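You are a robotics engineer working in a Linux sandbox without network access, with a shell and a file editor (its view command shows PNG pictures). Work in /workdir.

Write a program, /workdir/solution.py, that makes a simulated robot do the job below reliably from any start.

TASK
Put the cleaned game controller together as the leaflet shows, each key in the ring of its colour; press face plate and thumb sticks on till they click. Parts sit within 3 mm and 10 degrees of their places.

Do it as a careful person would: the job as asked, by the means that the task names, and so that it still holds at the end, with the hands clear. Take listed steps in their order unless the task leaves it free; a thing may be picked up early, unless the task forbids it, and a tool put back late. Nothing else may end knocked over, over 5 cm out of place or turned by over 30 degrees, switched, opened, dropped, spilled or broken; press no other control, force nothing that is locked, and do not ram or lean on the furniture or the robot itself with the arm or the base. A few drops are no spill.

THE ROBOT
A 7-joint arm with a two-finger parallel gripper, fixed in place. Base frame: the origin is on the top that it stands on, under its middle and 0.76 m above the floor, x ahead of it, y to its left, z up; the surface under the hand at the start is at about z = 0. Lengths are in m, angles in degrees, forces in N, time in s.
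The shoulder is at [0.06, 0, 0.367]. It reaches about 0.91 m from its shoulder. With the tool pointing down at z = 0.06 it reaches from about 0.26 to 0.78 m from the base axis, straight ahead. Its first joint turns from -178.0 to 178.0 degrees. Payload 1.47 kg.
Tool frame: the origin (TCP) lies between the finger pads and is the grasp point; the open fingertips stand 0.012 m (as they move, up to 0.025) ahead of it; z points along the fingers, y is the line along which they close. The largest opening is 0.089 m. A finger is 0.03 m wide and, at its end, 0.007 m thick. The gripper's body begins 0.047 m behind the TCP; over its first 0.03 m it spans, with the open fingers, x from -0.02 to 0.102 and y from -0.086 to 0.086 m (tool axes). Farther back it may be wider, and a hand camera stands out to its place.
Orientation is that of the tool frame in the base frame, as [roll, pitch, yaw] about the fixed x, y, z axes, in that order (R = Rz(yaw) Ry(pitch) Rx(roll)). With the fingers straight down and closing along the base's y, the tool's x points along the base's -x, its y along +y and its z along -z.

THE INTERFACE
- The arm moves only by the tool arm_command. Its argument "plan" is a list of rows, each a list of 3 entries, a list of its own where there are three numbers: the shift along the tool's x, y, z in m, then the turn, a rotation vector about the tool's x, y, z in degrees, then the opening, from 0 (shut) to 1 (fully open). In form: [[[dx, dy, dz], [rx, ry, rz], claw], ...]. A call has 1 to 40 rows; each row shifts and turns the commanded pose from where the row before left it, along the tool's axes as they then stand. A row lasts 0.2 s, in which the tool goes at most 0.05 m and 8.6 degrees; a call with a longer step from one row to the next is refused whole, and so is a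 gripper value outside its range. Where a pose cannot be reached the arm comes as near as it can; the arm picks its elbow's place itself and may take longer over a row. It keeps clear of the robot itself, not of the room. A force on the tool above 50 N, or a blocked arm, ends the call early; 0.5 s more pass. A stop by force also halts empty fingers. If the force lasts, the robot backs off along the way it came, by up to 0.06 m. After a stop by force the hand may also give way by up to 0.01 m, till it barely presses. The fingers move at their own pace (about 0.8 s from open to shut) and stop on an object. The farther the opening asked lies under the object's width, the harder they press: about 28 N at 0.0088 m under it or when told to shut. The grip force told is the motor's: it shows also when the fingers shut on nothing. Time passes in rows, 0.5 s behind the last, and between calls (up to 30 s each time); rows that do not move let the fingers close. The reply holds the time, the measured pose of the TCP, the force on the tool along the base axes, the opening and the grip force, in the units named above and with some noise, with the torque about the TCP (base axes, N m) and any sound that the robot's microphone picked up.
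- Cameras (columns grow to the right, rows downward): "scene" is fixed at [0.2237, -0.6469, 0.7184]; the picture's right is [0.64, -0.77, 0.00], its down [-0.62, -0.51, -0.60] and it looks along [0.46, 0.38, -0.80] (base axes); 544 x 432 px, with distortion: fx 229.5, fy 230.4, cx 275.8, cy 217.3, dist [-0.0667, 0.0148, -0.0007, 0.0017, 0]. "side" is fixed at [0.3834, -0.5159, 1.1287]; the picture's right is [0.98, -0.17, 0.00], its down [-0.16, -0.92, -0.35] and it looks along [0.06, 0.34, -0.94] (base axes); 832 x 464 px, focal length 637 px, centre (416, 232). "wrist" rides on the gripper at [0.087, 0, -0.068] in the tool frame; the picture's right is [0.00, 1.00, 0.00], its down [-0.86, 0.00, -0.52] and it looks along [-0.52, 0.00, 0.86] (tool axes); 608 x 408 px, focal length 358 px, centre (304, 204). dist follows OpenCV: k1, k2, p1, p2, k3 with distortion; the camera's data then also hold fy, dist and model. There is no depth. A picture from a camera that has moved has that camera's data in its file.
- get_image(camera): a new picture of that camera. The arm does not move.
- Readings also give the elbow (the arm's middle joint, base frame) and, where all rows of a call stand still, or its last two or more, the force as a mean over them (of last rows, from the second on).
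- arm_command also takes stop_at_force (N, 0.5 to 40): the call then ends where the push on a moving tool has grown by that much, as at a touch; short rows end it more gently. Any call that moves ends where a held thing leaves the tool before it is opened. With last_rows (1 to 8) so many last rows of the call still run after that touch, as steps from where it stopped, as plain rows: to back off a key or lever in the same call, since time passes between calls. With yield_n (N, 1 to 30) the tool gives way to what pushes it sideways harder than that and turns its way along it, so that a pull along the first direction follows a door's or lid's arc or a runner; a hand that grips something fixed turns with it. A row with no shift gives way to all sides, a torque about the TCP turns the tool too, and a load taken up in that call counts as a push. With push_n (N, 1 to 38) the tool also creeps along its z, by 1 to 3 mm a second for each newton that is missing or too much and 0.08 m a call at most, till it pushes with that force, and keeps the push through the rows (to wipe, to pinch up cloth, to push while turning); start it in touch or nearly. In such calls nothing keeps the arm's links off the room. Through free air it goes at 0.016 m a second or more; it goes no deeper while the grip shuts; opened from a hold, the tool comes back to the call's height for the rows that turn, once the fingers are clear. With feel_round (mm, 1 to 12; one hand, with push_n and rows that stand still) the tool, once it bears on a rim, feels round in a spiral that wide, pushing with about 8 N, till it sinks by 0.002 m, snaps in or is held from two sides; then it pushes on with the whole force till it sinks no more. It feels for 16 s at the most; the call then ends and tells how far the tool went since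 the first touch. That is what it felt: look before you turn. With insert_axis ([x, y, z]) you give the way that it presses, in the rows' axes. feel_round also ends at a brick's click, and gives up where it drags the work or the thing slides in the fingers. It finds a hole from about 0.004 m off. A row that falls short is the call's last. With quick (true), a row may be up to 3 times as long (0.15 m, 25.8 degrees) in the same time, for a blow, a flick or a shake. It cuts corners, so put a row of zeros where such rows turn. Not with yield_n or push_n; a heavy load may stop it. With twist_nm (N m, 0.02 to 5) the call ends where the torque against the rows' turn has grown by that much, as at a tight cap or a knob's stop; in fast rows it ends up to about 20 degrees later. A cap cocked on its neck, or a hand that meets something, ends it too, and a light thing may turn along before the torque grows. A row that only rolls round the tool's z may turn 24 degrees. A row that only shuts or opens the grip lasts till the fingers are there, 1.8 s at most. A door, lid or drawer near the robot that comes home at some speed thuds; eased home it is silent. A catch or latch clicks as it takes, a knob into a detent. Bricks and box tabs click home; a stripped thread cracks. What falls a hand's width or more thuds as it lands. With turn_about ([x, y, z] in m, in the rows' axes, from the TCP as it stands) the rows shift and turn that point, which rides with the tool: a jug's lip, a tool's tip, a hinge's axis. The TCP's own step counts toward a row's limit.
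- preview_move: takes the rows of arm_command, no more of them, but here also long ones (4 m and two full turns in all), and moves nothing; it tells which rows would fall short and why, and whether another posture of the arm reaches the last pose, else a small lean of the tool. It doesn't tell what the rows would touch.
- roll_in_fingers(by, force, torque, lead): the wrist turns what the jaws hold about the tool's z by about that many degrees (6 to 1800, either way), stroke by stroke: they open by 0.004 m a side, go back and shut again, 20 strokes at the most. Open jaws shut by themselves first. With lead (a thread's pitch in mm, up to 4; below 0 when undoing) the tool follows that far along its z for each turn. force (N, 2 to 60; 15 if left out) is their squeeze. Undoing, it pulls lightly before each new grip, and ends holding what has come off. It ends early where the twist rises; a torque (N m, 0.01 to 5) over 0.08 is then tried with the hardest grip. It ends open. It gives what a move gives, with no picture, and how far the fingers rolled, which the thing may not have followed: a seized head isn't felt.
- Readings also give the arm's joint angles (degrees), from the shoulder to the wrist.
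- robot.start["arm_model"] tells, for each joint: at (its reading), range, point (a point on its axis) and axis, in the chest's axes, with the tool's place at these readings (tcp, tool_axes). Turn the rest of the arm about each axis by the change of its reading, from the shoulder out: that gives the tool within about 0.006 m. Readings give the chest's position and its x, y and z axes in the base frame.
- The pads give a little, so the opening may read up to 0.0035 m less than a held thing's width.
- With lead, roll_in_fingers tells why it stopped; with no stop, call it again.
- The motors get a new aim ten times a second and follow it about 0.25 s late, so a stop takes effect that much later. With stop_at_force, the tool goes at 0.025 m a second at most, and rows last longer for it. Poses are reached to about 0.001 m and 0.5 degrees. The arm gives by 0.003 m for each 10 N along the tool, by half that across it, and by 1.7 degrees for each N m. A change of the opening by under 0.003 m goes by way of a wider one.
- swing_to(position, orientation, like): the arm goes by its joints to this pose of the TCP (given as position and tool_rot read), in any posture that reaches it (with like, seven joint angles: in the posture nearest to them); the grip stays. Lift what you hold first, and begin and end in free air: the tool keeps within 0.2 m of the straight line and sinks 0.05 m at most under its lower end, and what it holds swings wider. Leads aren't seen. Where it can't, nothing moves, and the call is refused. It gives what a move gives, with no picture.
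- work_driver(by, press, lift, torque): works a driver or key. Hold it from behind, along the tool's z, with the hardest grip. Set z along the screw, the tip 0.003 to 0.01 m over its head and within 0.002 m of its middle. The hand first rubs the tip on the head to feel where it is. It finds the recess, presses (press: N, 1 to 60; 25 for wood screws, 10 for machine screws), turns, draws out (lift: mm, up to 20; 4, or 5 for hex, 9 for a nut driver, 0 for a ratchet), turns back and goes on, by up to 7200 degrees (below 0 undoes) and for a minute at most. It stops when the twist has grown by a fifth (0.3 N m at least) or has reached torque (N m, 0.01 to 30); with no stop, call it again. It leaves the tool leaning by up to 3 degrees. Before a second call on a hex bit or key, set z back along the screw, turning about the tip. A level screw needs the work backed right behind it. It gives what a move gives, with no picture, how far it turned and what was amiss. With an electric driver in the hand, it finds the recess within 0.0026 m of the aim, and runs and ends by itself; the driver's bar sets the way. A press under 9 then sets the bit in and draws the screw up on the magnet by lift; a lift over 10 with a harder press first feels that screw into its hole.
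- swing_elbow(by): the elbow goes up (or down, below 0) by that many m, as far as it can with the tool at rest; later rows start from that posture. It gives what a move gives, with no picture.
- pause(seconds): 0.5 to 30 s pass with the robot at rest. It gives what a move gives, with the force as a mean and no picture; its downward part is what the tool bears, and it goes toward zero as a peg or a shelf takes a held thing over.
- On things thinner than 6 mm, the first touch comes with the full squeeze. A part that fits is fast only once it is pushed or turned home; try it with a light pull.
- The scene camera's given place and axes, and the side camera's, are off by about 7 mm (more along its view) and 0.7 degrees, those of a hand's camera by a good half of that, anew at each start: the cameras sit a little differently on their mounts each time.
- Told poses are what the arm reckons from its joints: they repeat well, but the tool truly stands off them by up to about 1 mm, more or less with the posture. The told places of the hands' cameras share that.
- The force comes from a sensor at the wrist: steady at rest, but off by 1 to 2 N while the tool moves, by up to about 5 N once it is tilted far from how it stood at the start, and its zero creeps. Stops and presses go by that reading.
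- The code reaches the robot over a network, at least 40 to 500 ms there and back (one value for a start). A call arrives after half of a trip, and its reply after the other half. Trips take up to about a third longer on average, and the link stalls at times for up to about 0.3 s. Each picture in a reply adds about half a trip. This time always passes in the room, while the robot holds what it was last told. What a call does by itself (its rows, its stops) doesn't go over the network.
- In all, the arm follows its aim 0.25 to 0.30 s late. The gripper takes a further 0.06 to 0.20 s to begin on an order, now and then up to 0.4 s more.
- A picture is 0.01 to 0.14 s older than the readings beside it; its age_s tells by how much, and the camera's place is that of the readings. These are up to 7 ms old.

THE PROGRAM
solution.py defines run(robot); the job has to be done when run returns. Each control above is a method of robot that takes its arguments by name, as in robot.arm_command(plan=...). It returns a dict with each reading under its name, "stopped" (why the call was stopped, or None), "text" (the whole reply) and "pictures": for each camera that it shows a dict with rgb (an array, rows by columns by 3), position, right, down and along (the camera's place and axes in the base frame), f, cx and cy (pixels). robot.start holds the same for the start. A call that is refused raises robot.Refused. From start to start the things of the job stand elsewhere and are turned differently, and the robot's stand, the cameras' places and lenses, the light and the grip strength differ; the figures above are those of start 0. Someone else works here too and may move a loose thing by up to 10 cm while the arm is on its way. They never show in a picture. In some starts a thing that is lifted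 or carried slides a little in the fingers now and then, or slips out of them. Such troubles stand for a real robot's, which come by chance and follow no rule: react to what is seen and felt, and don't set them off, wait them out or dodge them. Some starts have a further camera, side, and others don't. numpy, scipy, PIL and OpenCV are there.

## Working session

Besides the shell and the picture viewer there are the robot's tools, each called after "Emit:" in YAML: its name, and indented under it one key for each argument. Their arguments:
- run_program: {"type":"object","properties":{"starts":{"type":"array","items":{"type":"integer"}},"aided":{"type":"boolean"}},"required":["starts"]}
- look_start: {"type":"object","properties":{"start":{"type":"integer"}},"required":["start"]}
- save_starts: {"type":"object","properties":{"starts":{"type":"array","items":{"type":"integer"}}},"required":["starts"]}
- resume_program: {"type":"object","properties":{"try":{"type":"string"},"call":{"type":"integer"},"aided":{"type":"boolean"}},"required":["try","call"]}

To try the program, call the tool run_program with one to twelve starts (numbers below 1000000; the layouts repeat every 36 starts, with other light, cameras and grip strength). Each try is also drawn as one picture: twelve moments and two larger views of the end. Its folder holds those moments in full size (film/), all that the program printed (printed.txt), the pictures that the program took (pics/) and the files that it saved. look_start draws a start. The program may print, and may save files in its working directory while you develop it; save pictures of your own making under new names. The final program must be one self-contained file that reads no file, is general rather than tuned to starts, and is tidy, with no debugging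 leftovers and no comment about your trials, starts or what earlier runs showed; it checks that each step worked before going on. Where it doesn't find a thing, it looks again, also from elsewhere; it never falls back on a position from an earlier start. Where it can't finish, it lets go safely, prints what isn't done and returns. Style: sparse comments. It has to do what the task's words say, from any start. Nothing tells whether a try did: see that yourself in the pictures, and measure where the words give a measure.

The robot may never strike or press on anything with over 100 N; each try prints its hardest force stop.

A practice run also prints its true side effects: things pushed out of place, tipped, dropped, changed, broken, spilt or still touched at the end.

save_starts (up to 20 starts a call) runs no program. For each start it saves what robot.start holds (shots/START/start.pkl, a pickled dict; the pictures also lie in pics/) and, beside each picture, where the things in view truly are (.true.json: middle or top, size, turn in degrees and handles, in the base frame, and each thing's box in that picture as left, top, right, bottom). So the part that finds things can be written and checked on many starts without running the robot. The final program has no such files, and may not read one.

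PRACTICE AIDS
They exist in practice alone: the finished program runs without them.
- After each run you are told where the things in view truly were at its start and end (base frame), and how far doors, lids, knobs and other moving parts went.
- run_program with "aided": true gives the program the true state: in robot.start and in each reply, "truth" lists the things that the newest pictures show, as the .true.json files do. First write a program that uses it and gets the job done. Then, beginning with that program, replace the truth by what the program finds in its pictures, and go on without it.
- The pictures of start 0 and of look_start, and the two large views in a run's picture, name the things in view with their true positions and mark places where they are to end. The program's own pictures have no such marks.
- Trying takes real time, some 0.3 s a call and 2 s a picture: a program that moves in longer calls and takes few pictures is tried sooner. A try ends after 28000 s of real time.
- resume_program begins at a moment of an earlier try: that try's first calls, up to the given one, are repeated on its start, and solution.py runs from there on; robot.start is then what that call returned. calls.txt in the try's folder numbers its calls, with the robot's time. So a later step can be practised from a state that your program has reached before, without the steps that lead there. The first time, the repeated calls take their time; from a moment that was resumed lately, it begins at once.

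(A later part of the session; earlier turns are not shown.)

View /tmp/m.png

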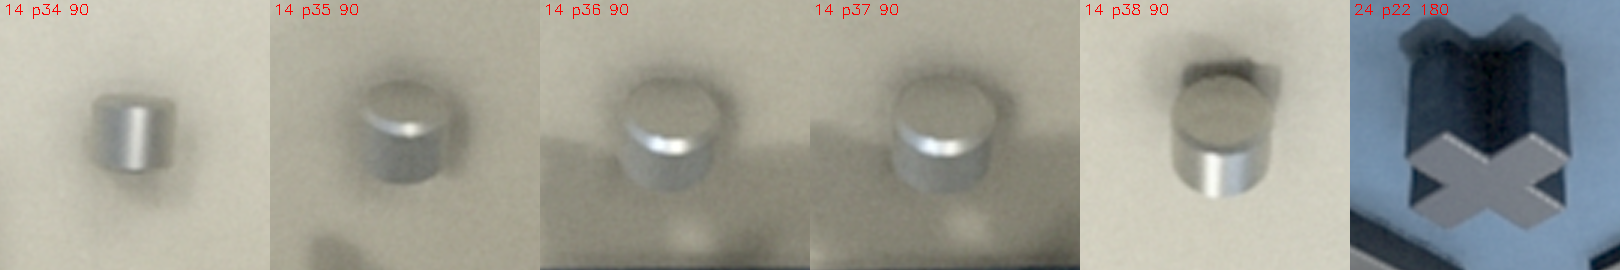

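```bash
cd /workdir; wc -l src/*.py dev/*.py; cat build.sh; cat src/a_core.py
```

```text
   295 src/a_core.py
   191 src/b_vision.py
   144 src/c_things.py
   229 src/d_parts.py
    74 src/e_holds.py
   460 src/f_job.py
    26 dev/collect.py
    27 dev/colours.py
    12 dev/data.py
    39 dev/dbg.py
     5 dev/ed.py
    43 dev/explore_lib.py
    84 dev/fit1.py
     9 dev/fit2.py
    44 dev/fit3.py
    20 dev/fit4.py
    25 dev/flip.py
    15 dev/geo.py
    35 dev/handfit.py
    28 dev/kin0.py
    35 dev/kin1.py
    13 dev/layouts.py
    33 dev/lg.py
    19 dev/links.py
    22 dev/matposes.py
    14 dev/mos.py
    28 dev/shelf.py
    63 dev/solid0.py
    32 dev/t_det.py
    13 dev/t_hold.py
     9 dev/t_lay.py
    11 dev/t_mat.py
    19 dev/t_plan.py
    26 dev/t_rec.py
    13 dev/t_rows.py
    30 dev/t_settle.py
    16 dev/t_show.py
     8 dev/t_v.py
    20 dev/t_well.py
    19 dev/t_why.py
    20 dev/x.py
    17 dev/x1.py
    20 dev/x2.py
    57 dev/x3.py
    29 dev/x4.py
    50 dev/x5.py
  2441 total
cd /workdir; cat src/[a-z]_*.py dev/dbg.py $1 > solution.py; cp solution.py /tmp/lib.py; python -m pyflakes solution.py 2>/dev/null | head
"""Assembles the game controller: battery, motors, cross key, push keys, face plate, thumb sticks.

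Lengths are in mm and angles in degrees; poses are 4x4 matrices.
"""
import collections
import contextlib
import copy
import functools
import itertools

import cv2
import numpy as np
from scipy.ndimage import gaussian_filter1d
from scipy.optimize import least_squares
from scipy.spatial import cKDTree
from scipy.spatial.transform import Rotation


class Trouble(Exception):
    """A step did not work and may be tried again."""


class NoWay(Trouble):
    """The hand cannot get to a pose."""


# ---------------------------------------------------------------- geometry

UP = np.array([0.0, 0.0, 1.0])


def pose(shift=(0, 0, 0), turn=(0, 0, 0)):
    T = np.eye(4)
    T[:3, :3] = Rotation.from_rotvec(np.asarray(turn, float), degrees=True).as_matrix()
    T[:3, 3] = shift
    return T


def inv(T):
    out = np.eye(4)
    out[:3, :3] = T[:3, :3].T
    out[:3, 3] = -T[:3, :3].T @ T[:3, 3]
    return out


def apply(T, points):
    return np.asarray(points, float) @ T[:3, :3].T + T[:3, 3]


def turn_of(T):
    return Rotation.from_matrix(T[:3, :3]).as_rotvec(degrees=True)


def nudged(T, shift=(0, 0, 0), turn=(0, 0, 0)):
    """T turned about its own origin and shifted, both along the base axes."""
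    out = pose(T[:3, 3] + shift, turn)
    out[:3, :3] = out[:3, :3] @ T[:3, :3]
    return out


def offset(A, B):
    """The shift and turn that nudge A onto B."""
    return np.r_[B[:3, 3] - A[:3, 3], turn_of(B @ inv(A))]


def norm(v):
    return np.linalg.norm(v, axis=-1)


def unit(v):
    return v / np.maximum(norm(v), 1e-9)[..., None]


def bearing(v):
    return np.degrees(np.arctan2(v[1], v[0]))


def toward(angle):
    return np.array([np.cos(np.radians(angle)), np.sin(np.radians(angle)), 0.0])


def wrap(angle, period=360):
    return (angle + period / 2) % period - period / 2


def lean_of(T):
    return np.degrees(np.arccos(np.clip(T[2, 2], -1, 1)))


def circle(radius, centre=(0, 0), n=24):
    a = np.arange(n) * 2 * np.pi / n
    return radius * np.c_[np.cos(a), np.sin(a)] + centre


def rectangle(a, b, centre=(0, 0)):
    return np.array([(a, -b), (a, b), (-a, b), (-a, -b)], float) + centre


def plus(a, b, centre=(0, 0)):
    arm = np.array([(a, -b), (a, b), (b, b)], float)
    quarter = np.array([[0, 1], [-1, 0]])
    return np.vstack([arm @ np.linalg.matrix_power(quarter, k) for k in range(4)]) + centre


def level(outline, z):
    return np.c_[outline, np.full(len(outline), float(z))]


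def prism(outline, z0, z1):
    return np.vstack([level(outline, z0), level(outline, z1)])


def corners(boxes):
    """The corners of a box, or of several, each given by its limits along x, y and z."""
    return np.asarray(boxes, float)[..., list(itertools.product((0, 1), (2, 3), (4, 5)))].reshape(-1, 3)


def along(loop, spacing, seen=None):
    """Points spread evenly along a closed polyline, or along its image `seen`, and its direction at each."""
    seen = loop if seen is None else seen
    side, lengths = np.roll(loop, -1, 0) - loop, norm(np.roll(seen, -1, 0) - seen)
    ends = np.cumsum(lengths)
    n = max(4, int(round(ends[-1] / spacing)))
    s = (np.arange(n) + 0.5) * ends[-1] / n
    k = np.searchsorted(ends, s)
    return loop[k] + side[k] * (1 - (ends[k] - s) / lengths[k])[:, None], unit(side[k])


def skin(outline, z0, z1, spacing):
    """Points over the sides and the top of an upright prism."""
    rim, contour = np.vstack([outline, along(outline, spacing)[0]]), np.float32(outline)
    grid = itertools.product(*(np.arange(a, b, spacing) for a, b in zip(outline.min(0), outline.max(0))))
    top = np.array([p for p in grid if cv2.pointPolygonTest(contour, p, False) > 0]).reshape(-1, 2)
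    return np.vstack([level(top, z1)] + [level(rim, z) for z in np.linspace(z0, z1, int((z1 - z0) / spacing) + 2)])


# ---------------------------------------------------------------- the arm

SHOULDER = np.array([60.0, 0.0, 367.0])
FULL_OPEN = 88.8
CAMERA_MOUNT = pose((87, 0, -68)) @ pose(turn=(0, 0, 90)) @ pose(turn=(-31.1, 0, 0))
OVERHEAD = 31.1  # the tool's tilt at which its camera looks straight down
LINK_RADIUS = 50.0
LEVERS = np.array([8, 8, 7, 7, 4, 4, 2.0])  # about how far the hand goes for a degree of each joint


def tool_pose(position, heading, tilt=0.0):
    """Fingers down, camera facing `heading`; a positive tilt leans the hand that way too."""
    return pose(position, (0, 0, heading)) @ pose(turn=(0, 180 + tilt, 0))


def heading_of(T):
    return bearing(T[:3, 1]) - 90


def azimuth(T):
    return bearing(T[:3, 3] - SHOULDER)


def line(A, B, step=35.0):
    d = offset(A, B)
    n = int(max(norm(d[:3]) / step, norm(d[3:]) / 7.5)) + 1
    return [nudged(A, d[:3] * k / n, d[3:] * k / n) for k in range(1, n + 1)]


def tip_reach(opening):
    """How far the fingertips stand ahead of the TCP."""
    return np.interp(opening, [0, 15, 27, 40, 53, 62, 71, 80, 88.8],
                     [24.8, 25.3, 25.1, 24.1, 22.3, 20.6, 18.5, 15.7, 12.2])


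def finger_boxes(opening):
    w, tip = opening / 2, tip_reach(opening)
    right = [(-15.3, 15.3, w, w + 7, tip - 18, tip), (-16, 16, w, w + 13, tip - 50, tip - 18),
             (-14, 14, w, w + 24, tip - 66, tip - 46)]
    return right + [(a, b, -d, -c, e, f) for a, b, c, d, e, f in right]


def hand_boxes(opening):
    links = 62 + 0.28 * opening
    return np.array(finger_boxes(opening) + [
        (-14, 14, -links, links, -100, -42), (-24, 24, -52, 52, -85, -47), (-38, 38, -55, 55, -150, -85),
        (-60, -30, -24, 24, -128, -83), (30, 90, -8, 8, -130, -85), (73, 113, -16, 16, -102, -58),
        (-46, 46, -62, 62, -180, -150), (-48, 48, -48, 48, -295, -180)])


class Chain:
    """The arm's kinematics; each method takes or gives one posture a row."""

    def __init__(self, start):
        model, chest = start["arm_model"], np.array(start["chest position"]) * 1000
        self.at, self.limits = np.array(model["at"]), np.array(model["range"])
        self.points, self.axes = np.array(model["point"]) * 1000 + chest, unit(np.array(model["axis"]))
        self.tool = pose(np.array(model["tcp"]) * 1000 + chest)
        self.tool[:3, :3] = Rotation.from_matrix(np.array(model["tool_axes"]).T).as_matrix()

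    def place(self, joints):
        """The tool's poses, and a point on each joint's axis with its direction."""
        n = len(joints)
        turns = (self.axes * (joints - self.at)[..., None]).reshape(-1, 3)
        turns = Rotation.from_rotvec(turns, degrees=True).as_matrix().reshape(n, 7, 3, 3)
        T, points, axes = np.tile(np.eye(4), (n, 1, 1)), np.empty((n, 7, 3)), np.empty((n, 7, 3))
        for k, (point, axis) in enumerate(zip(self.points, self.axes)):
            points[:, k], axes[:, k] = T[:, :3, :3] @ point + T[:, :3, 3], T[:, :3, :3] @ axis
            T[:, :3, :3] = T[:, :3, :3] @ turns[:, k]
            T[:, :3, 3] = points[:, k] - T[:, :3, :3] @ point
        return T @ self.tool, points, axes

    def links(self, joints):
        """Centres of balls that cover the elbow, the forearm and the wrist."""
        _, points, axes = self.place(joints)
        elbow, wrist, hinge, forearm = points[:, 3], points[:, 5], axes[:, 3], axes[:, 4]
        return np.stack([elbow + 15 * hinge, elbow - 75 * hinge, wrist - 230 * forearm - 60 * hinge,
                         wrist - 230 * forearm, wrist - 120 * forearm, wrist + 20 * axes[:, 5],
                         wrist - 45 * axes[:, 5], points[:, 6] - 97 * axes[:, 6]], 1)

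    def postures(self, goal):
        """Postures that put the tool at the goal, for a range of settings of the last joint."""
        twist = np.r_[-24:25:4, 30:131:10, -130:-29:10]
        out = bearing(apply(goal, (0, 0, -247)) - SHOULDER)
        joints = np.array([out, 25, 0, 140, 0, 25, 180 + out - heading_of(goal)]) \
            + np.outer(twist, (-0.5, 0, 0.4, 0, -0.7, 0, 1))
        for _ in range(16):
            T, points, axes = self.place(joints)
            turn = Rotation.from_matrix(goal[:3, :3] @ T[:, :3, :3].transpose(0, 2, 1)).as_rotvec(degrees=True)
            error = np.c_[goal[:3, 3] - T[:, :3, 3], 4 * turn]
            J = np.dstack([np.radians(np.cross(axes, T[:, None, :3, 3] - points)), 4 * axes])[:, :6]
            step = np.linalg.solve(J @ J.transpose(0, 2, 1) + 0.002 * np.eye(6), J @ error[..., None])[..., 0]
            joints[:, :6] += step / np.maximum(1, np.abs(step).max(1, keepdims=True) / 25)
        joints = wrap(joints[norm(error) < 0.2])
        flipped = np.abs(joints[:, 2]) > 90
        joints[flipped] = wrap(joints[flipped] * (1, -1, 1, 1, 1, 1, 1) + (180, 0, 180, 0, 0, 0, 0))
        inside = (joints > self.limits[:, 0] + 5) & (joints < self.limits[:, 1] - 5)
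        folded = (np.abs(joints[:, 2]) > 55) & (joints[:, 3] > 160)
        return joints[inside.all(1) & ~folded & (joints[:, 3] > 45) & (joints[:, 5] < 115)]


class Arm:
    def __init__(self, robot):
        self.robot, self.chain, self.clicks = robot, Chain(robot.start), 0
        self.read(robot.start)
        self.asked = self.opening

    def read(self, reply):
        self.reply = reply
        self.tool = pose(np.array(reply["position"]) * 1000)
        self.tool[:3, :3] = Rotation.from_euler("xyz", reply["tool_rot"], degrees=True).as_matrix()
        self.opening = reply["width"] * 1000
        self.joints = np.array(reply["joint angles"])
        self.clicks += any(sound in str(reply.get("heard")) for sound in ("snap", "click"))
        return reply

    def swing(self, joints):
        """Goes by the joints, in legs short enough to stay on the straight way between the postures."""
        first, legs = self.joints, int(np.abs(joints - self.joints)[:6].max() / 45) + 1
        for like in np.linspace(first, joints, legs + 1)[1:]:
            T = self.chain.place(like[None])[0][0]
            angles = Rotation.from_matrix(T[:3, :3]).as_euler("xyz", degrees=True)
            reply = self.read(self.robot.swing_to(position=(T[:3, 3] / 1000).tolist(), orientation=angles.tolist(),
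                                                  like=like.tolist()))
            if reply["stopped"]:
                raise Trouble(reply["stopped"])

    def rows(self, poses):
        claw = float(np.clip(self.asked / FULL_OPEN, 0, 1))
        steps = [inv(A) @ B for A, B in zip([self.tool] + poses, poses)]
        return [[(S[:3, 3] / 1000).tolist(), turn_of(S).tolist(), claw] for S in steps]

    def follow(self, poses, **guards):
        """Moves through the poses; tells whether a guard ended the move at a touch."""
        rows = self.rows(poses)
        for k in range(0, len(rows), 40):
            reply = self.read(self.robot.arm_command(plan=rows[k:k + 40], **guards))
            stopped = reply["stopped"]
            if stopped and guards and "as was asked" in stopped:
                return True
            if stopped:
                raise Trouble(stopped)
            if "out of reach" in reply["text"] and norm(offset(self.tool, poses[:k + 40][-1])[:3]) > 4:
                raise Trouble("a pose is out of reach")
        return False

    def push(self, force, poses):
        """Moves through the poses while it pushes down with the force."""
        down = (-self.tool[2, :3]).tolist()
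        stopped = self.read(self.robot.arm_command(plan=self.rows(poses), push_n=force, insert_axis=down))["stopped"]
        if stopped and "left the tool" in stopped:
            raise Trouble(stopped)

    def straight(self, goal, step=35.0, **guards):
        return self.follow(line(self.tool, goal, step), **guards)

    def grip(self, opening):
        self.asked = opening
        self.follow([self.tool] * 3)
```

```bash
cd /workdir; cat src/b_vision.py
```

```text
# ---------------------------------------------------------------- pictures and edge fitting

def sample(image, pixels, border=0):
    pixels = np.asarray(pixels, np.float32)
    return cv2.remap(image, pixels[..., 0], pixels[..., 1], cv2.INTER_LINEAR, borderValue=border)


def edge_field(rgb):
    """The directions of a picture's edges as doubled angles; weak edges and soft shadows count less."""
    fine, soft = (np.gradient(cv2.GaussianBlur(np.log(rgb + 30), (0, 0), blur), axis=(0, 1)) for blur in (0.9, 2.5))
    sharp = (np.hypot(*map(norm, fine)) - np.hypot(*map(norm, soft))).clip(0)[..., None] ** 2
    dy, dx = fine
    field = unit(np.dstack([(dx * dx - dy * dy).sum(2), (2 * dx * dy).sum(2)])) * sharp / (sharp + 0.016 ** 2)
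    return cv2.GaussianBlur(np.float32(field), (0, 0), 0.6)


class Picture:
    """A wrist picture with the tool pose at which it was taken."""

    def __init__(self, data, tool, opening, mount):
        self.rgb = np.asarray(data["rgb"], np.float32)
        self.f, self.centre = data["f"], np.array([data["cx"], data["cy"]])
        self.tool, self.opening = tool, opening
        self.field, self.contrast = edge_field(self.rgb), None
        self.use_mount(mount)

    def use_mount(self, mount):
        self.camera = self.tool @ mount
        self.to_camera = inv(self.camera)
        self.eye = self.camera[:3, 3]
        self.fingers = self.mask([apply(self.tool, corners(b)) for b in finger_boxes(self.opening)], 2)

    def project(self, points):
        p = apply(self.to_camera, points)
        return self.centre + self.f * p[..., :2] / np.maximum(p[..., 2:], 5.0)

    def normals(self, points, tangents):
        return unit((self.project(points + 0.1 * tangents) - self.project(points))[:, ::-1] * (-1, 1))

    def on_level(self, pixel, z):
        ray = (pixel - self.centre) / self.f @ self.camera[:3, :2].T + self.camera[:3, 2]
        return self.eye + ray * (z - self.eye[2]) / np.minimum(ray[..., 2:], -0.01)

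    def mask(self, pieces, grow=0):
        """The pixels covered by convex pieces."""
        out = np.zeros(self.rgb.shape[:2], np.uint8)
        for piece in pieces:
            ahead = piece[apply(self.to_camera, piece)[:, 2] > 20]
            if len(ahead) > 2:
                cv2.fillConvexPoly(out, cv2.convexHull(np.round(self.project(ahead) * 8).astype(np.int32)), 1, shift=3)
        return cv2.dilate(out, np.ones((2 * grow + 1,) * 2, np.uint8)) > 0

    def shows(self, pixels, hidden=None):
        hidden = self.fingers if hidden is None else hidden | self.fingers
        h, w = hidden.shape
        u, v = np.round(pixels).astype(int).T
        inside = (u > 3) & (u < w - 4) & (v > 3) & (v < h - 4)
        return inside & ~hidden[v.clip(0, h - 1), u.clip(0, w - 1)]

    def profiles(self, pixels, normals, steps):
        at = (pixels[:, None] + steps[:, None] * normals[:, None]).astype(np.float32)
        return cv2.remap(self.rgb, at[..., 0], at[..., 1], cv2.INTER_CUBIC, borderMode=cv2.BORDER_REPLICATE)


def find_edges(shape, picture, pixels, normals, reach):
    """Distance along each normal to the best edge within reach, and that edge's strength."""
    steps = np.arange(-reach - 2, reach + 2.01, 0.25)
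    slope = shape.slope(picture.profiles(pixels, normals, steps))
    peak = (slope >= np.roll(slope, 1, 1)) & (slope >= np.roll(slope, -1, 1)) & (np.abs(steps) <= reach)
    score = np.where(peak, slope * np.exp(-0.5 * (steps / reach) ** 2), 0)
    row, i = np.arange(len(pixels)), score.argmax(1).clip(1, len(steps) - 2)
    a, b, c = slope[row, i - 1], slope[row, i], slope[row, i + 1]
    return steps[i] + 0.125 * ((a - c) / np.minimum(a - 2 * b + c, -1e-6)).clip(-1, 1), score[row, i]


def fit(shape, start, pictures, spread, reaches=(4, 3, 2, 1.5, 1.5), hide=(), axes=np.eye(3)):
    """Moves a shape from its start pose onto the edges in the pictures.

    `spread` says how far it may shift and turn along `axes`, `hide` lists pieces that may cover it.
    Gives the pose and the share of the shape's edges that were found there.
    """
    T, share = start, 0.0
    basis = np.kron(np.eye(2), axes)
    prior = basis @ np.diag(1 / np.square(np.asarray(spread, float))) @ basis.T
    hidden = [p.mask(hide, 2) for p in pictures]
    for reach in reaches:
        slopes, gaps, found = [], [], []
        for picture, covered in zip(pictures, hidden):
            points, normals = shape.edges(T, picture)
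            seen = picture.shows(picture.project(points), covered)
            if seen.sum() < 4:
                continue
            points, normals = points[seen], normals[seen]
            pixels = picture.project(points)
            gap, strength = find_edges(shape, picture, pixels, normals, reach)
            rate = np.stack([((picture.project(points + 0.1 * e) - pixels) * normals).sum(1) * 10
                             for e in np.eye(3)], 1)
            slopes.append(np.c_[rate, np.radians(np.cross(points - T[:3, 3], rate))])
            gaps.append(gap)
            found.append(strength > 1)
        if sum(map(len, gaps)) < 12:
            return T, 0.0
        J, gap, found = np.vstack(slopes), np.concatenate(gaps), np.concatenate(found)
        drift, step = offset(start, T), np.zeros(6)
        for scale in np.geomspace(reach, 0.15 * reach, 6):
            weight = found / (1 + ((gap - J @ step) / scale) ** 2) / (0.5 * reach) ** 2
            step = np.linalg.solve(J.T @ (J * weight[:, None]) + prior, J.T @ (gap * weight) - prior @ drift)
        T = nudged(T, step[:3], step[3:])
        share = np.mean(found & (np.abs(gap - J @ step) < 0.6))
    return T, share


class Face:
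    """The bright top of the shell or the plate, given as loops with the bright side on their left."""

    def __init__(self, loops, spacing=2.0):
        self.points, self.tangents = (np.vstack(x) for x in zip(*(along(loop, spacing) for loop in loops)))

    def edges(self, T, picture):
        points = apply(T, self.points)
        return points, picture.normals(points, self.tangents @ T[:3, :3].T)

    @staticmethod
    def slope(colours):
        return -gaussian_filter1d(colours.max(2), 2, axis=1, order=1) / 0.7


def find_drawing(picture, drawing, z):
    """The likeliest poses of a flat coloured drawing (2 mm a pixel) that lies at height z."""
    def tone(rgb):
        logs = np.log(rgb + 8)
        grey = logs.mean(2)
        return np.dstack([logs - grey[..., None], 0.3 * (grey - cv2.GaussianBlur(grey, (0, 0), 8))])

    middle = picture.on_level(picture.centre, z)
    grid = (np.arange(340) - 170) * 2.0
    pixels = picture.project(middle + np.dstack(np.meshgrid(grid, grid) + (np.zeros((340, 340)),)))
    top_view = tone(sample(cv2.GaussianBlur(picture.rgb, (0, 0), 0.8), pixels, (90, 90, 90)))
    drawing, half = tone(drawing), (len(drawing) - 1) / 2
    peaks = []
    for yaw in range(0, 360, 4):
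        turned = cv2.warpAffine(drawing, cv2.getRotationMatrix2D((half, half), -yaw, 1), drawing.shape[:2],
                                borderMode=cv2.BORDER_REPLICATE)
        _, match, _, at = cv2.minMaxLoc(cv2.matchTemplate(top_view, turned, cv2.TM_CCOEFF_NORMED))
        peaks.append((match, yaw, *at))
    return [pose(middle + (2 * (u + half - 170), 2 * (v + half - 170), 0), (0, 0, yaw))
            for _, yaw, u, v in sorted(peaks, reverse=True)[:12]]


def best_fit(shape, starts, *how):
    """The best of the fits from several starts; a good one ends the search."""
    best = starts[0], 0.0
    for start in starts:
        best = max(best, fit(shape, start, *how), key=lambda found: found[1])
        if best[1] > 0.8:
            break
    return best


def find_mat(pictures):
    """The rough pose of the blue mat from pictures with told camera places, and how much of it shows."""
    grid = np.dstack(np.meshgrid(np.arange(-200, 1000, 5.0), np.arange(-750, 750, 5.0), 6.0))
    blue = np.zeros(grid.shape[:2], np.float32)
    for data in pictures:
        p = (grid - np.array(data["position"]) * 1000) @ np.array([data["right"], data["down"], data["along"]]).T
        ray = (p[..., :2] / np.maximum(p[..., 2:], 1)).clip(-2, 2)
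        k1, k2 = data.get("dist", (0, 0))[:2]
        square = norm(ray)[..., None] ** 2
        pixels = (data["cx"], data["cy"]) + data["f"] * ray * (1 + k1 * square + k2 * square ** 2)
        logs = np.log(sample(cv2.GaussianBlur(np.float32(data["rgb"]), (0, 0), 1), pixels) + 8)
        blue = np.maximum(blue, ((logs[..., 2] - logs[..., 0] - 0.3) / 0.25).clip(0, 1))
    best = []
    for yaw in range(0, 180, 2):
        stencil = np.zeros((141, 141), np.float32)
        for grow, value in ((35, -2), (0, 1)):
            outline = apply(pose(turn=(0, 0, yaw)), level(rectangle(270 + grow, 110 + grow), 0))[:, :2]
            cv2.fillPoly(stencil, [np.round(outline / 5 + 70).astype(np.int32)], value)
        _, match, _, at = cv2.minMaxLoc(cv2.filter2D(blue, -1, stencil, borderType=cv2.BORDER_CONSTANT))
        best.append((match / np.sum(stencil > 0), yaw, *at))
    match, yaw, u, v = max(best)
    facing_robot = grid[v, u] @ toward(yaw + 90) > 0
    return pose(grid[v, u], (0, 0, yaw if facing_robot else yaw - 180)), match


def draw(patches):
    image = np.full((360, 360, 3), (55, 85, 120), np.uint8)
    for outline, colour in patches:
        cv2.fillPoly(image, [np.round(outline * 2 + 179.5).astype(np.int32)], colour)
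    return cv2.resize(image, (90, 90), interpolation=cv2.INTER_AREA).astype(np.float32)
```

```bash
cd /workdir; cat src/c_things.py
```

```text
# ---------------------------------------------------------------- the controller
# The shell's frame: origin under its middle, x toward the push keys, y away from the grips.

HALF_OUTLINE = np.array([
    (0, -15.6), (19.7, -15.6), (28.1, -16.8), (33.6, -20.3), (39.2, -27.3), (43.1, -32.8), (48.6, -41.3),
    (53.0, -45.8), (58.4, -47.8), (64.7, -48.3), (70.0, -46.7), (73.8, -43.2), (76.9, -37.5), (78.8, -30.0),
    (79.4, -20.3), (79.3, -14.1), (78.8, -3.7), (77.6, 8.5), (76.5, 16.9), (74.8, 26.0), (71.9, 34.0),
    (67.6, 40.5), (62.4, 45.2), (55.9, 48.0), (48.1, 47.9), (39.8, 46.0), (30.0, 44.0), (20.1, 43.1),
    (9.7, 42.3), (0, 42.1)])
OUTLINE = np.vstack([HALF_OUTLINE, HALF_OUTLINE[-2:0:-1] * (-1, 1)])
RIM_POINTS, RIM_TANGENTS = along(OUTLINE, 3.0)
INNER_RIM = RIM_POINTS + 2.75 * RIM_TANGENTS[:, ::-1] * (-1, 1)
RINGS = [(36.5, 19.15), (63.5, 19.15), (50.0, 32.65), (50.0, 5.65)]
POSTS = [(-19.0, -0.85), (19.0, -0.85)]
WELLS = [(-62.0, -28.9), (62.0, -28.9)]
BAY, CROSS = (0.0, 25.0), (-50.0, 19.15)
MAT_TOP, BOARD, RIM, PLATE_THICK = 6.0, 12.0, 18.0, 9.0

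SHELL = Face([level(OUTLINE, RIM), level(INNER_RIM[::-1], RIM),
              level(plus(15.8, 7.0, CROSS), 17.6), level(plus(13.95, 5.1, CROSS)[::-1], 17.6)]
             + [level(circle(7.7, c), 17.7) for c in RINGS] + [level(circle(5.65, c)[::-1], 17.7) for c in RINGS]
             + [level(rectangle(7.1, 7.1, c), 17.4) for c in POSTS])
SHELL_SOLID = np.vstack([skin(OUTLINE, 0, BOARD, 3)] + [skin(circle(2, c, 8), 17, 31, 2) for c in POSTS]
                        + [SHELL.points, SHELL.points - 3 * UP])
PLATE_HOLES = [circle(6.5, c) for c in RINGS + POSTS] + [plus(14.55, 5.73, CROSS)]
PLATE_FACE = Face([level(loop, PLATE_THICK / 2) for loop in [OUTLINE] + [hole[::-1] for hole in PLATE_HOLES]])
SHELL_DRAWING = draw([(OUTLINE, (165, 165, 165)), (INNER_RIM, (45, 95, 55))]
                     + [(rectangle(7, 7, c), (165, 165, 165)) for c in POSTS]
                     + [(rectangle(18, 10, BAY), (100, 100, 100))] + [(circle(8.5, c), (90, 90, 90)) for c in WELLS])
PLATE_DRAWING = draw([(OUTLINE, (165, 165, 165))] + [(hole, (30, 45, 65)) for hole in PLATE_HOLES])


# ---------------------------------------------------------------- the bench
# Its frame is the shell's as that lies in its jig, with the origin on the mat.

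MAT = rectangle(270, 110, (0, 6))
SHELF_FRONT, SHELF_UNDERSIDE, WALL_RAIL = -18.0, 694.0, 285.0
BENCH_FRONT = -350.0
RACK, RACK_TOP = rectangle(71, 11.5, (182, -58.7)), 5.0
RACK_HOLES = np.array([(x, -58.7) for x in (125, 163, 201, 239)])
PEGS = [skin(circle(1.5, c, 4), 0, 10, 3) for c in ((135, 66), (185, 66))]
JIG = [skin(rectangle(*size), 0, 10, 3) for size in
       ((5, 22.5, (-85, -10.5)), (5, 22.5, (85, -10.5)), (15, 5.5, (0, 49)), (20, 5, (0, -21)))]
FURNISHINGS = [points - MAT_TOP * UP for points in (
    np.vstack([[(x, -35 + 0.57 * z, z) for x in np.arange(285, 700, 12) for z in np.linspace(0, 265, 28)],  # leaflet
               [(285, y, z) for z in np.linspace(0, 265, 28) for y in np.arange(-35 + 0.57 * z, 160, 10)]]),
    skin(circle(62, (-25, 237)), 0, 147, 12), skin(circle(14, (-80, 228), 8), 120, 147, 12),  # jug, spout
    skin(np.array([(30, 239), (83, 249), (80, 264), (27, 254.0)]), 20, 140, 10),  # handle
    skin(circle(38, (-165, 181)), 0, 12, 12), skin(circle(18, (-165, 181)), 0, 90, 12),  # funnel
    skin(circle(45, (-235, 281)), 0, 185, 15), skin(circle(135, (-400, 221)), 0, 100, 20),  # soap, bowl
    skin(rectangle(85, 110, (245, 246)), 0, 21, 10))]  # scale
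ROBOT_BASE = [skin(rectangle(142, 172, (0, 30)), 68, 100, 12), skin(circle(70, (60, 0)), 100, 420, 20),
              skin(circle(135), 0, 68, 20), skin(circle(32, (-85, 174)), 100, 900, 25)]


def ground_at(bench, points):
    """The height of the bench top, the mat or the rack under each point."""
    p = apply(inv(bench), points)[..., :2]
    on_mat, on_rack = (((p > box[3]) & (p < box[1])).all(-1) for box in (MAT, RACK))
    in_hole = norm(p[..., None, :] - RACK_HOLES).min(-1) < 6.5
    return bench[2, 3] + MAT_TOP * (on_mat - 1) + RACK_TOP * (on_rack & ~in_hole)


class Room:
    """Obstacles as points, each with the margin that the hand keeps from it, and a height to stay above."""

    def __init__(self, bench, things, floor=0.0):
        self.bench, self.floor = bench, floor
        groups = [(apply(bench, np.vstack(FURNISHINGS)), 7), (np.vstack(ROBOT_BASE), 13),
                  (apply(bench, np.vstack(PEGS + JIG + [skin(RACK, 0, RACK_TOP, 3), level(along(MAT, 3)[0], 0)])), 1), *things]
        self.points = np.vstack([g for g, _ in groups]).T.copy()
        self.margins = np.concatenate([np.full(len(g), m) for g, m in groups])
        self.large = cKDTree(np.vstack([g for g, _ in groups[:2]]))

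    def clearance(self, tool, opening, load=()):
        """The room round the hand, and round the boxes that bound its load."""
        boxes = np.vstack([hand_boxes(opening), *load])
        ends = apply(tool, corners(boxes))
        ground = ends[:, 2] - ground_at(self.bench, ends).clip(self.floor)
        least = min(20.0, ground.min(), WALL_RAIL + 40 - apply(inv(self.bench), ends)[:, 1].max())
        near = ((self.points > ends.min(0)[:, None] - 30) & (self.points < ends.max(0)[:, None] + 30)).all(0)
        p, margins = tool[:3, :3].T @ (self.points[:, near] - tool[:3, 3:]), self.margins[near]
        for box in boxes[..., None] if near.any() else ():
            least = min(least, (np.maximum(box[0::2] - p, p - box[1::2]).max(0) - margins).min())
        return least

    def headroom(self, links):
        """The room round the arm's links, for each posture."""
        p = apply(inv(self.bench), links)
        beyond = (SHELF_FRONT, SHELF_UNDERSIDE) - p[..., 1:]
        shelf = norm(beyond.clip(0)) + beyond.max(-1).clip(None, 0)
        return np.min([shelf, WALL_RAIL - p[..., 1], self.large.query(links)[0]], axis=(0, 2)) - LINK_RADIUS


def strain(joints):
    """How twisted or near its limits a posture is."""
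    size = np.abs(joints)
    return (size - (0, 0, 0, 167, 0, 0, 155)).clip(0) @ (0, 0, 0.3, 2, 0.1, 0, 0.5) + (size[..., 4] - 70).clip(0)


def postures_for(arm, goal, room):
    """Postures at the goal that keep the links clear, the easiest first."""
    joints = arm.chain.postures(goal)
    if not len(joints):
        return joints
    headroom = room.headroom(arm.chain.links(joints))
    order = np.argsort(strain(joints) + 2 * (45 - headroom).clip(0))
    return joints[order[headroom[order] > 20]]


def route(arm, goal, room, load, wide):
    """Postures to pass through on a clear way to the goal posture, or None; a wide way turns the hand high up."""
    nodes = [arm.joints, goal]
    opening = max(arm.opening, arm.asked)
    ends = arm.chain.place(np.array(nodes))[0]
    hand_needs = min(7.0, *(room.clearance(T, opening, load) - 0.5 for T in ends))
    links_need = min(20.0, room.headroom(arm.chain.links(np.array(nodes))).min() - 2)

    @functools.cache
    def clear(a, b):
        way = np.linspace(nodes[a], nodes[b], int(np.abs((nodes[b] - nodes[a]) * LEVERS).max() / 14) + 3)
        return (room.headroom(arm.chain.links(way)).min() >= links_need
                and all(room.clearance(T, opening, load) >= hand_needs for T in arm.chain.place(way)[0]))

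    def length(path):
        return sum(60 + norm((nodes[b] - nodes[a]) * LEVERS) for a, b in zip(path, path[1:]))

    if not wide and clear(0, 1):
        return [goal]
    front = bearing(apply(room.bench, (60, -150, 0)) - SHOULDER)
    for T, end in zip(ends, nodes[:2]):
        for angle, z in itertools.product((front, azimuth(T)), (210,) if wide else (max(T[2, 3], 90), 210)):
            stop = tool_pose(SHOULDER * (1, 1, 0) + 350 * toward(angle) + z * UP, angle + 180)
            nodes += [np.r_[joints[:6], end[6].clip(-170, 170)] for joints in postures_for(arm, stop, room)[:1]]
        for rise in () if wide else (20, 50, 110):
            nodes += list(postures_for(arm, nudged(T, rise * UP), room)[:1])
        nodes += [np.r_[max(end[0] - away, -170), end[1:]] for away in (() if wide else (30, 60))]
    paths = [(0, *via, 1) for n in range(1 + wide, 4) for via in itertools.permutations(range(2, len(nodes)), n)]
    for path in sorted(paths, key=length):
        if all(clear(*sorted(leg)) for leg in zip(path, path[1:])):
            return [nodes[k] for k in path[1:]]
    return None
```

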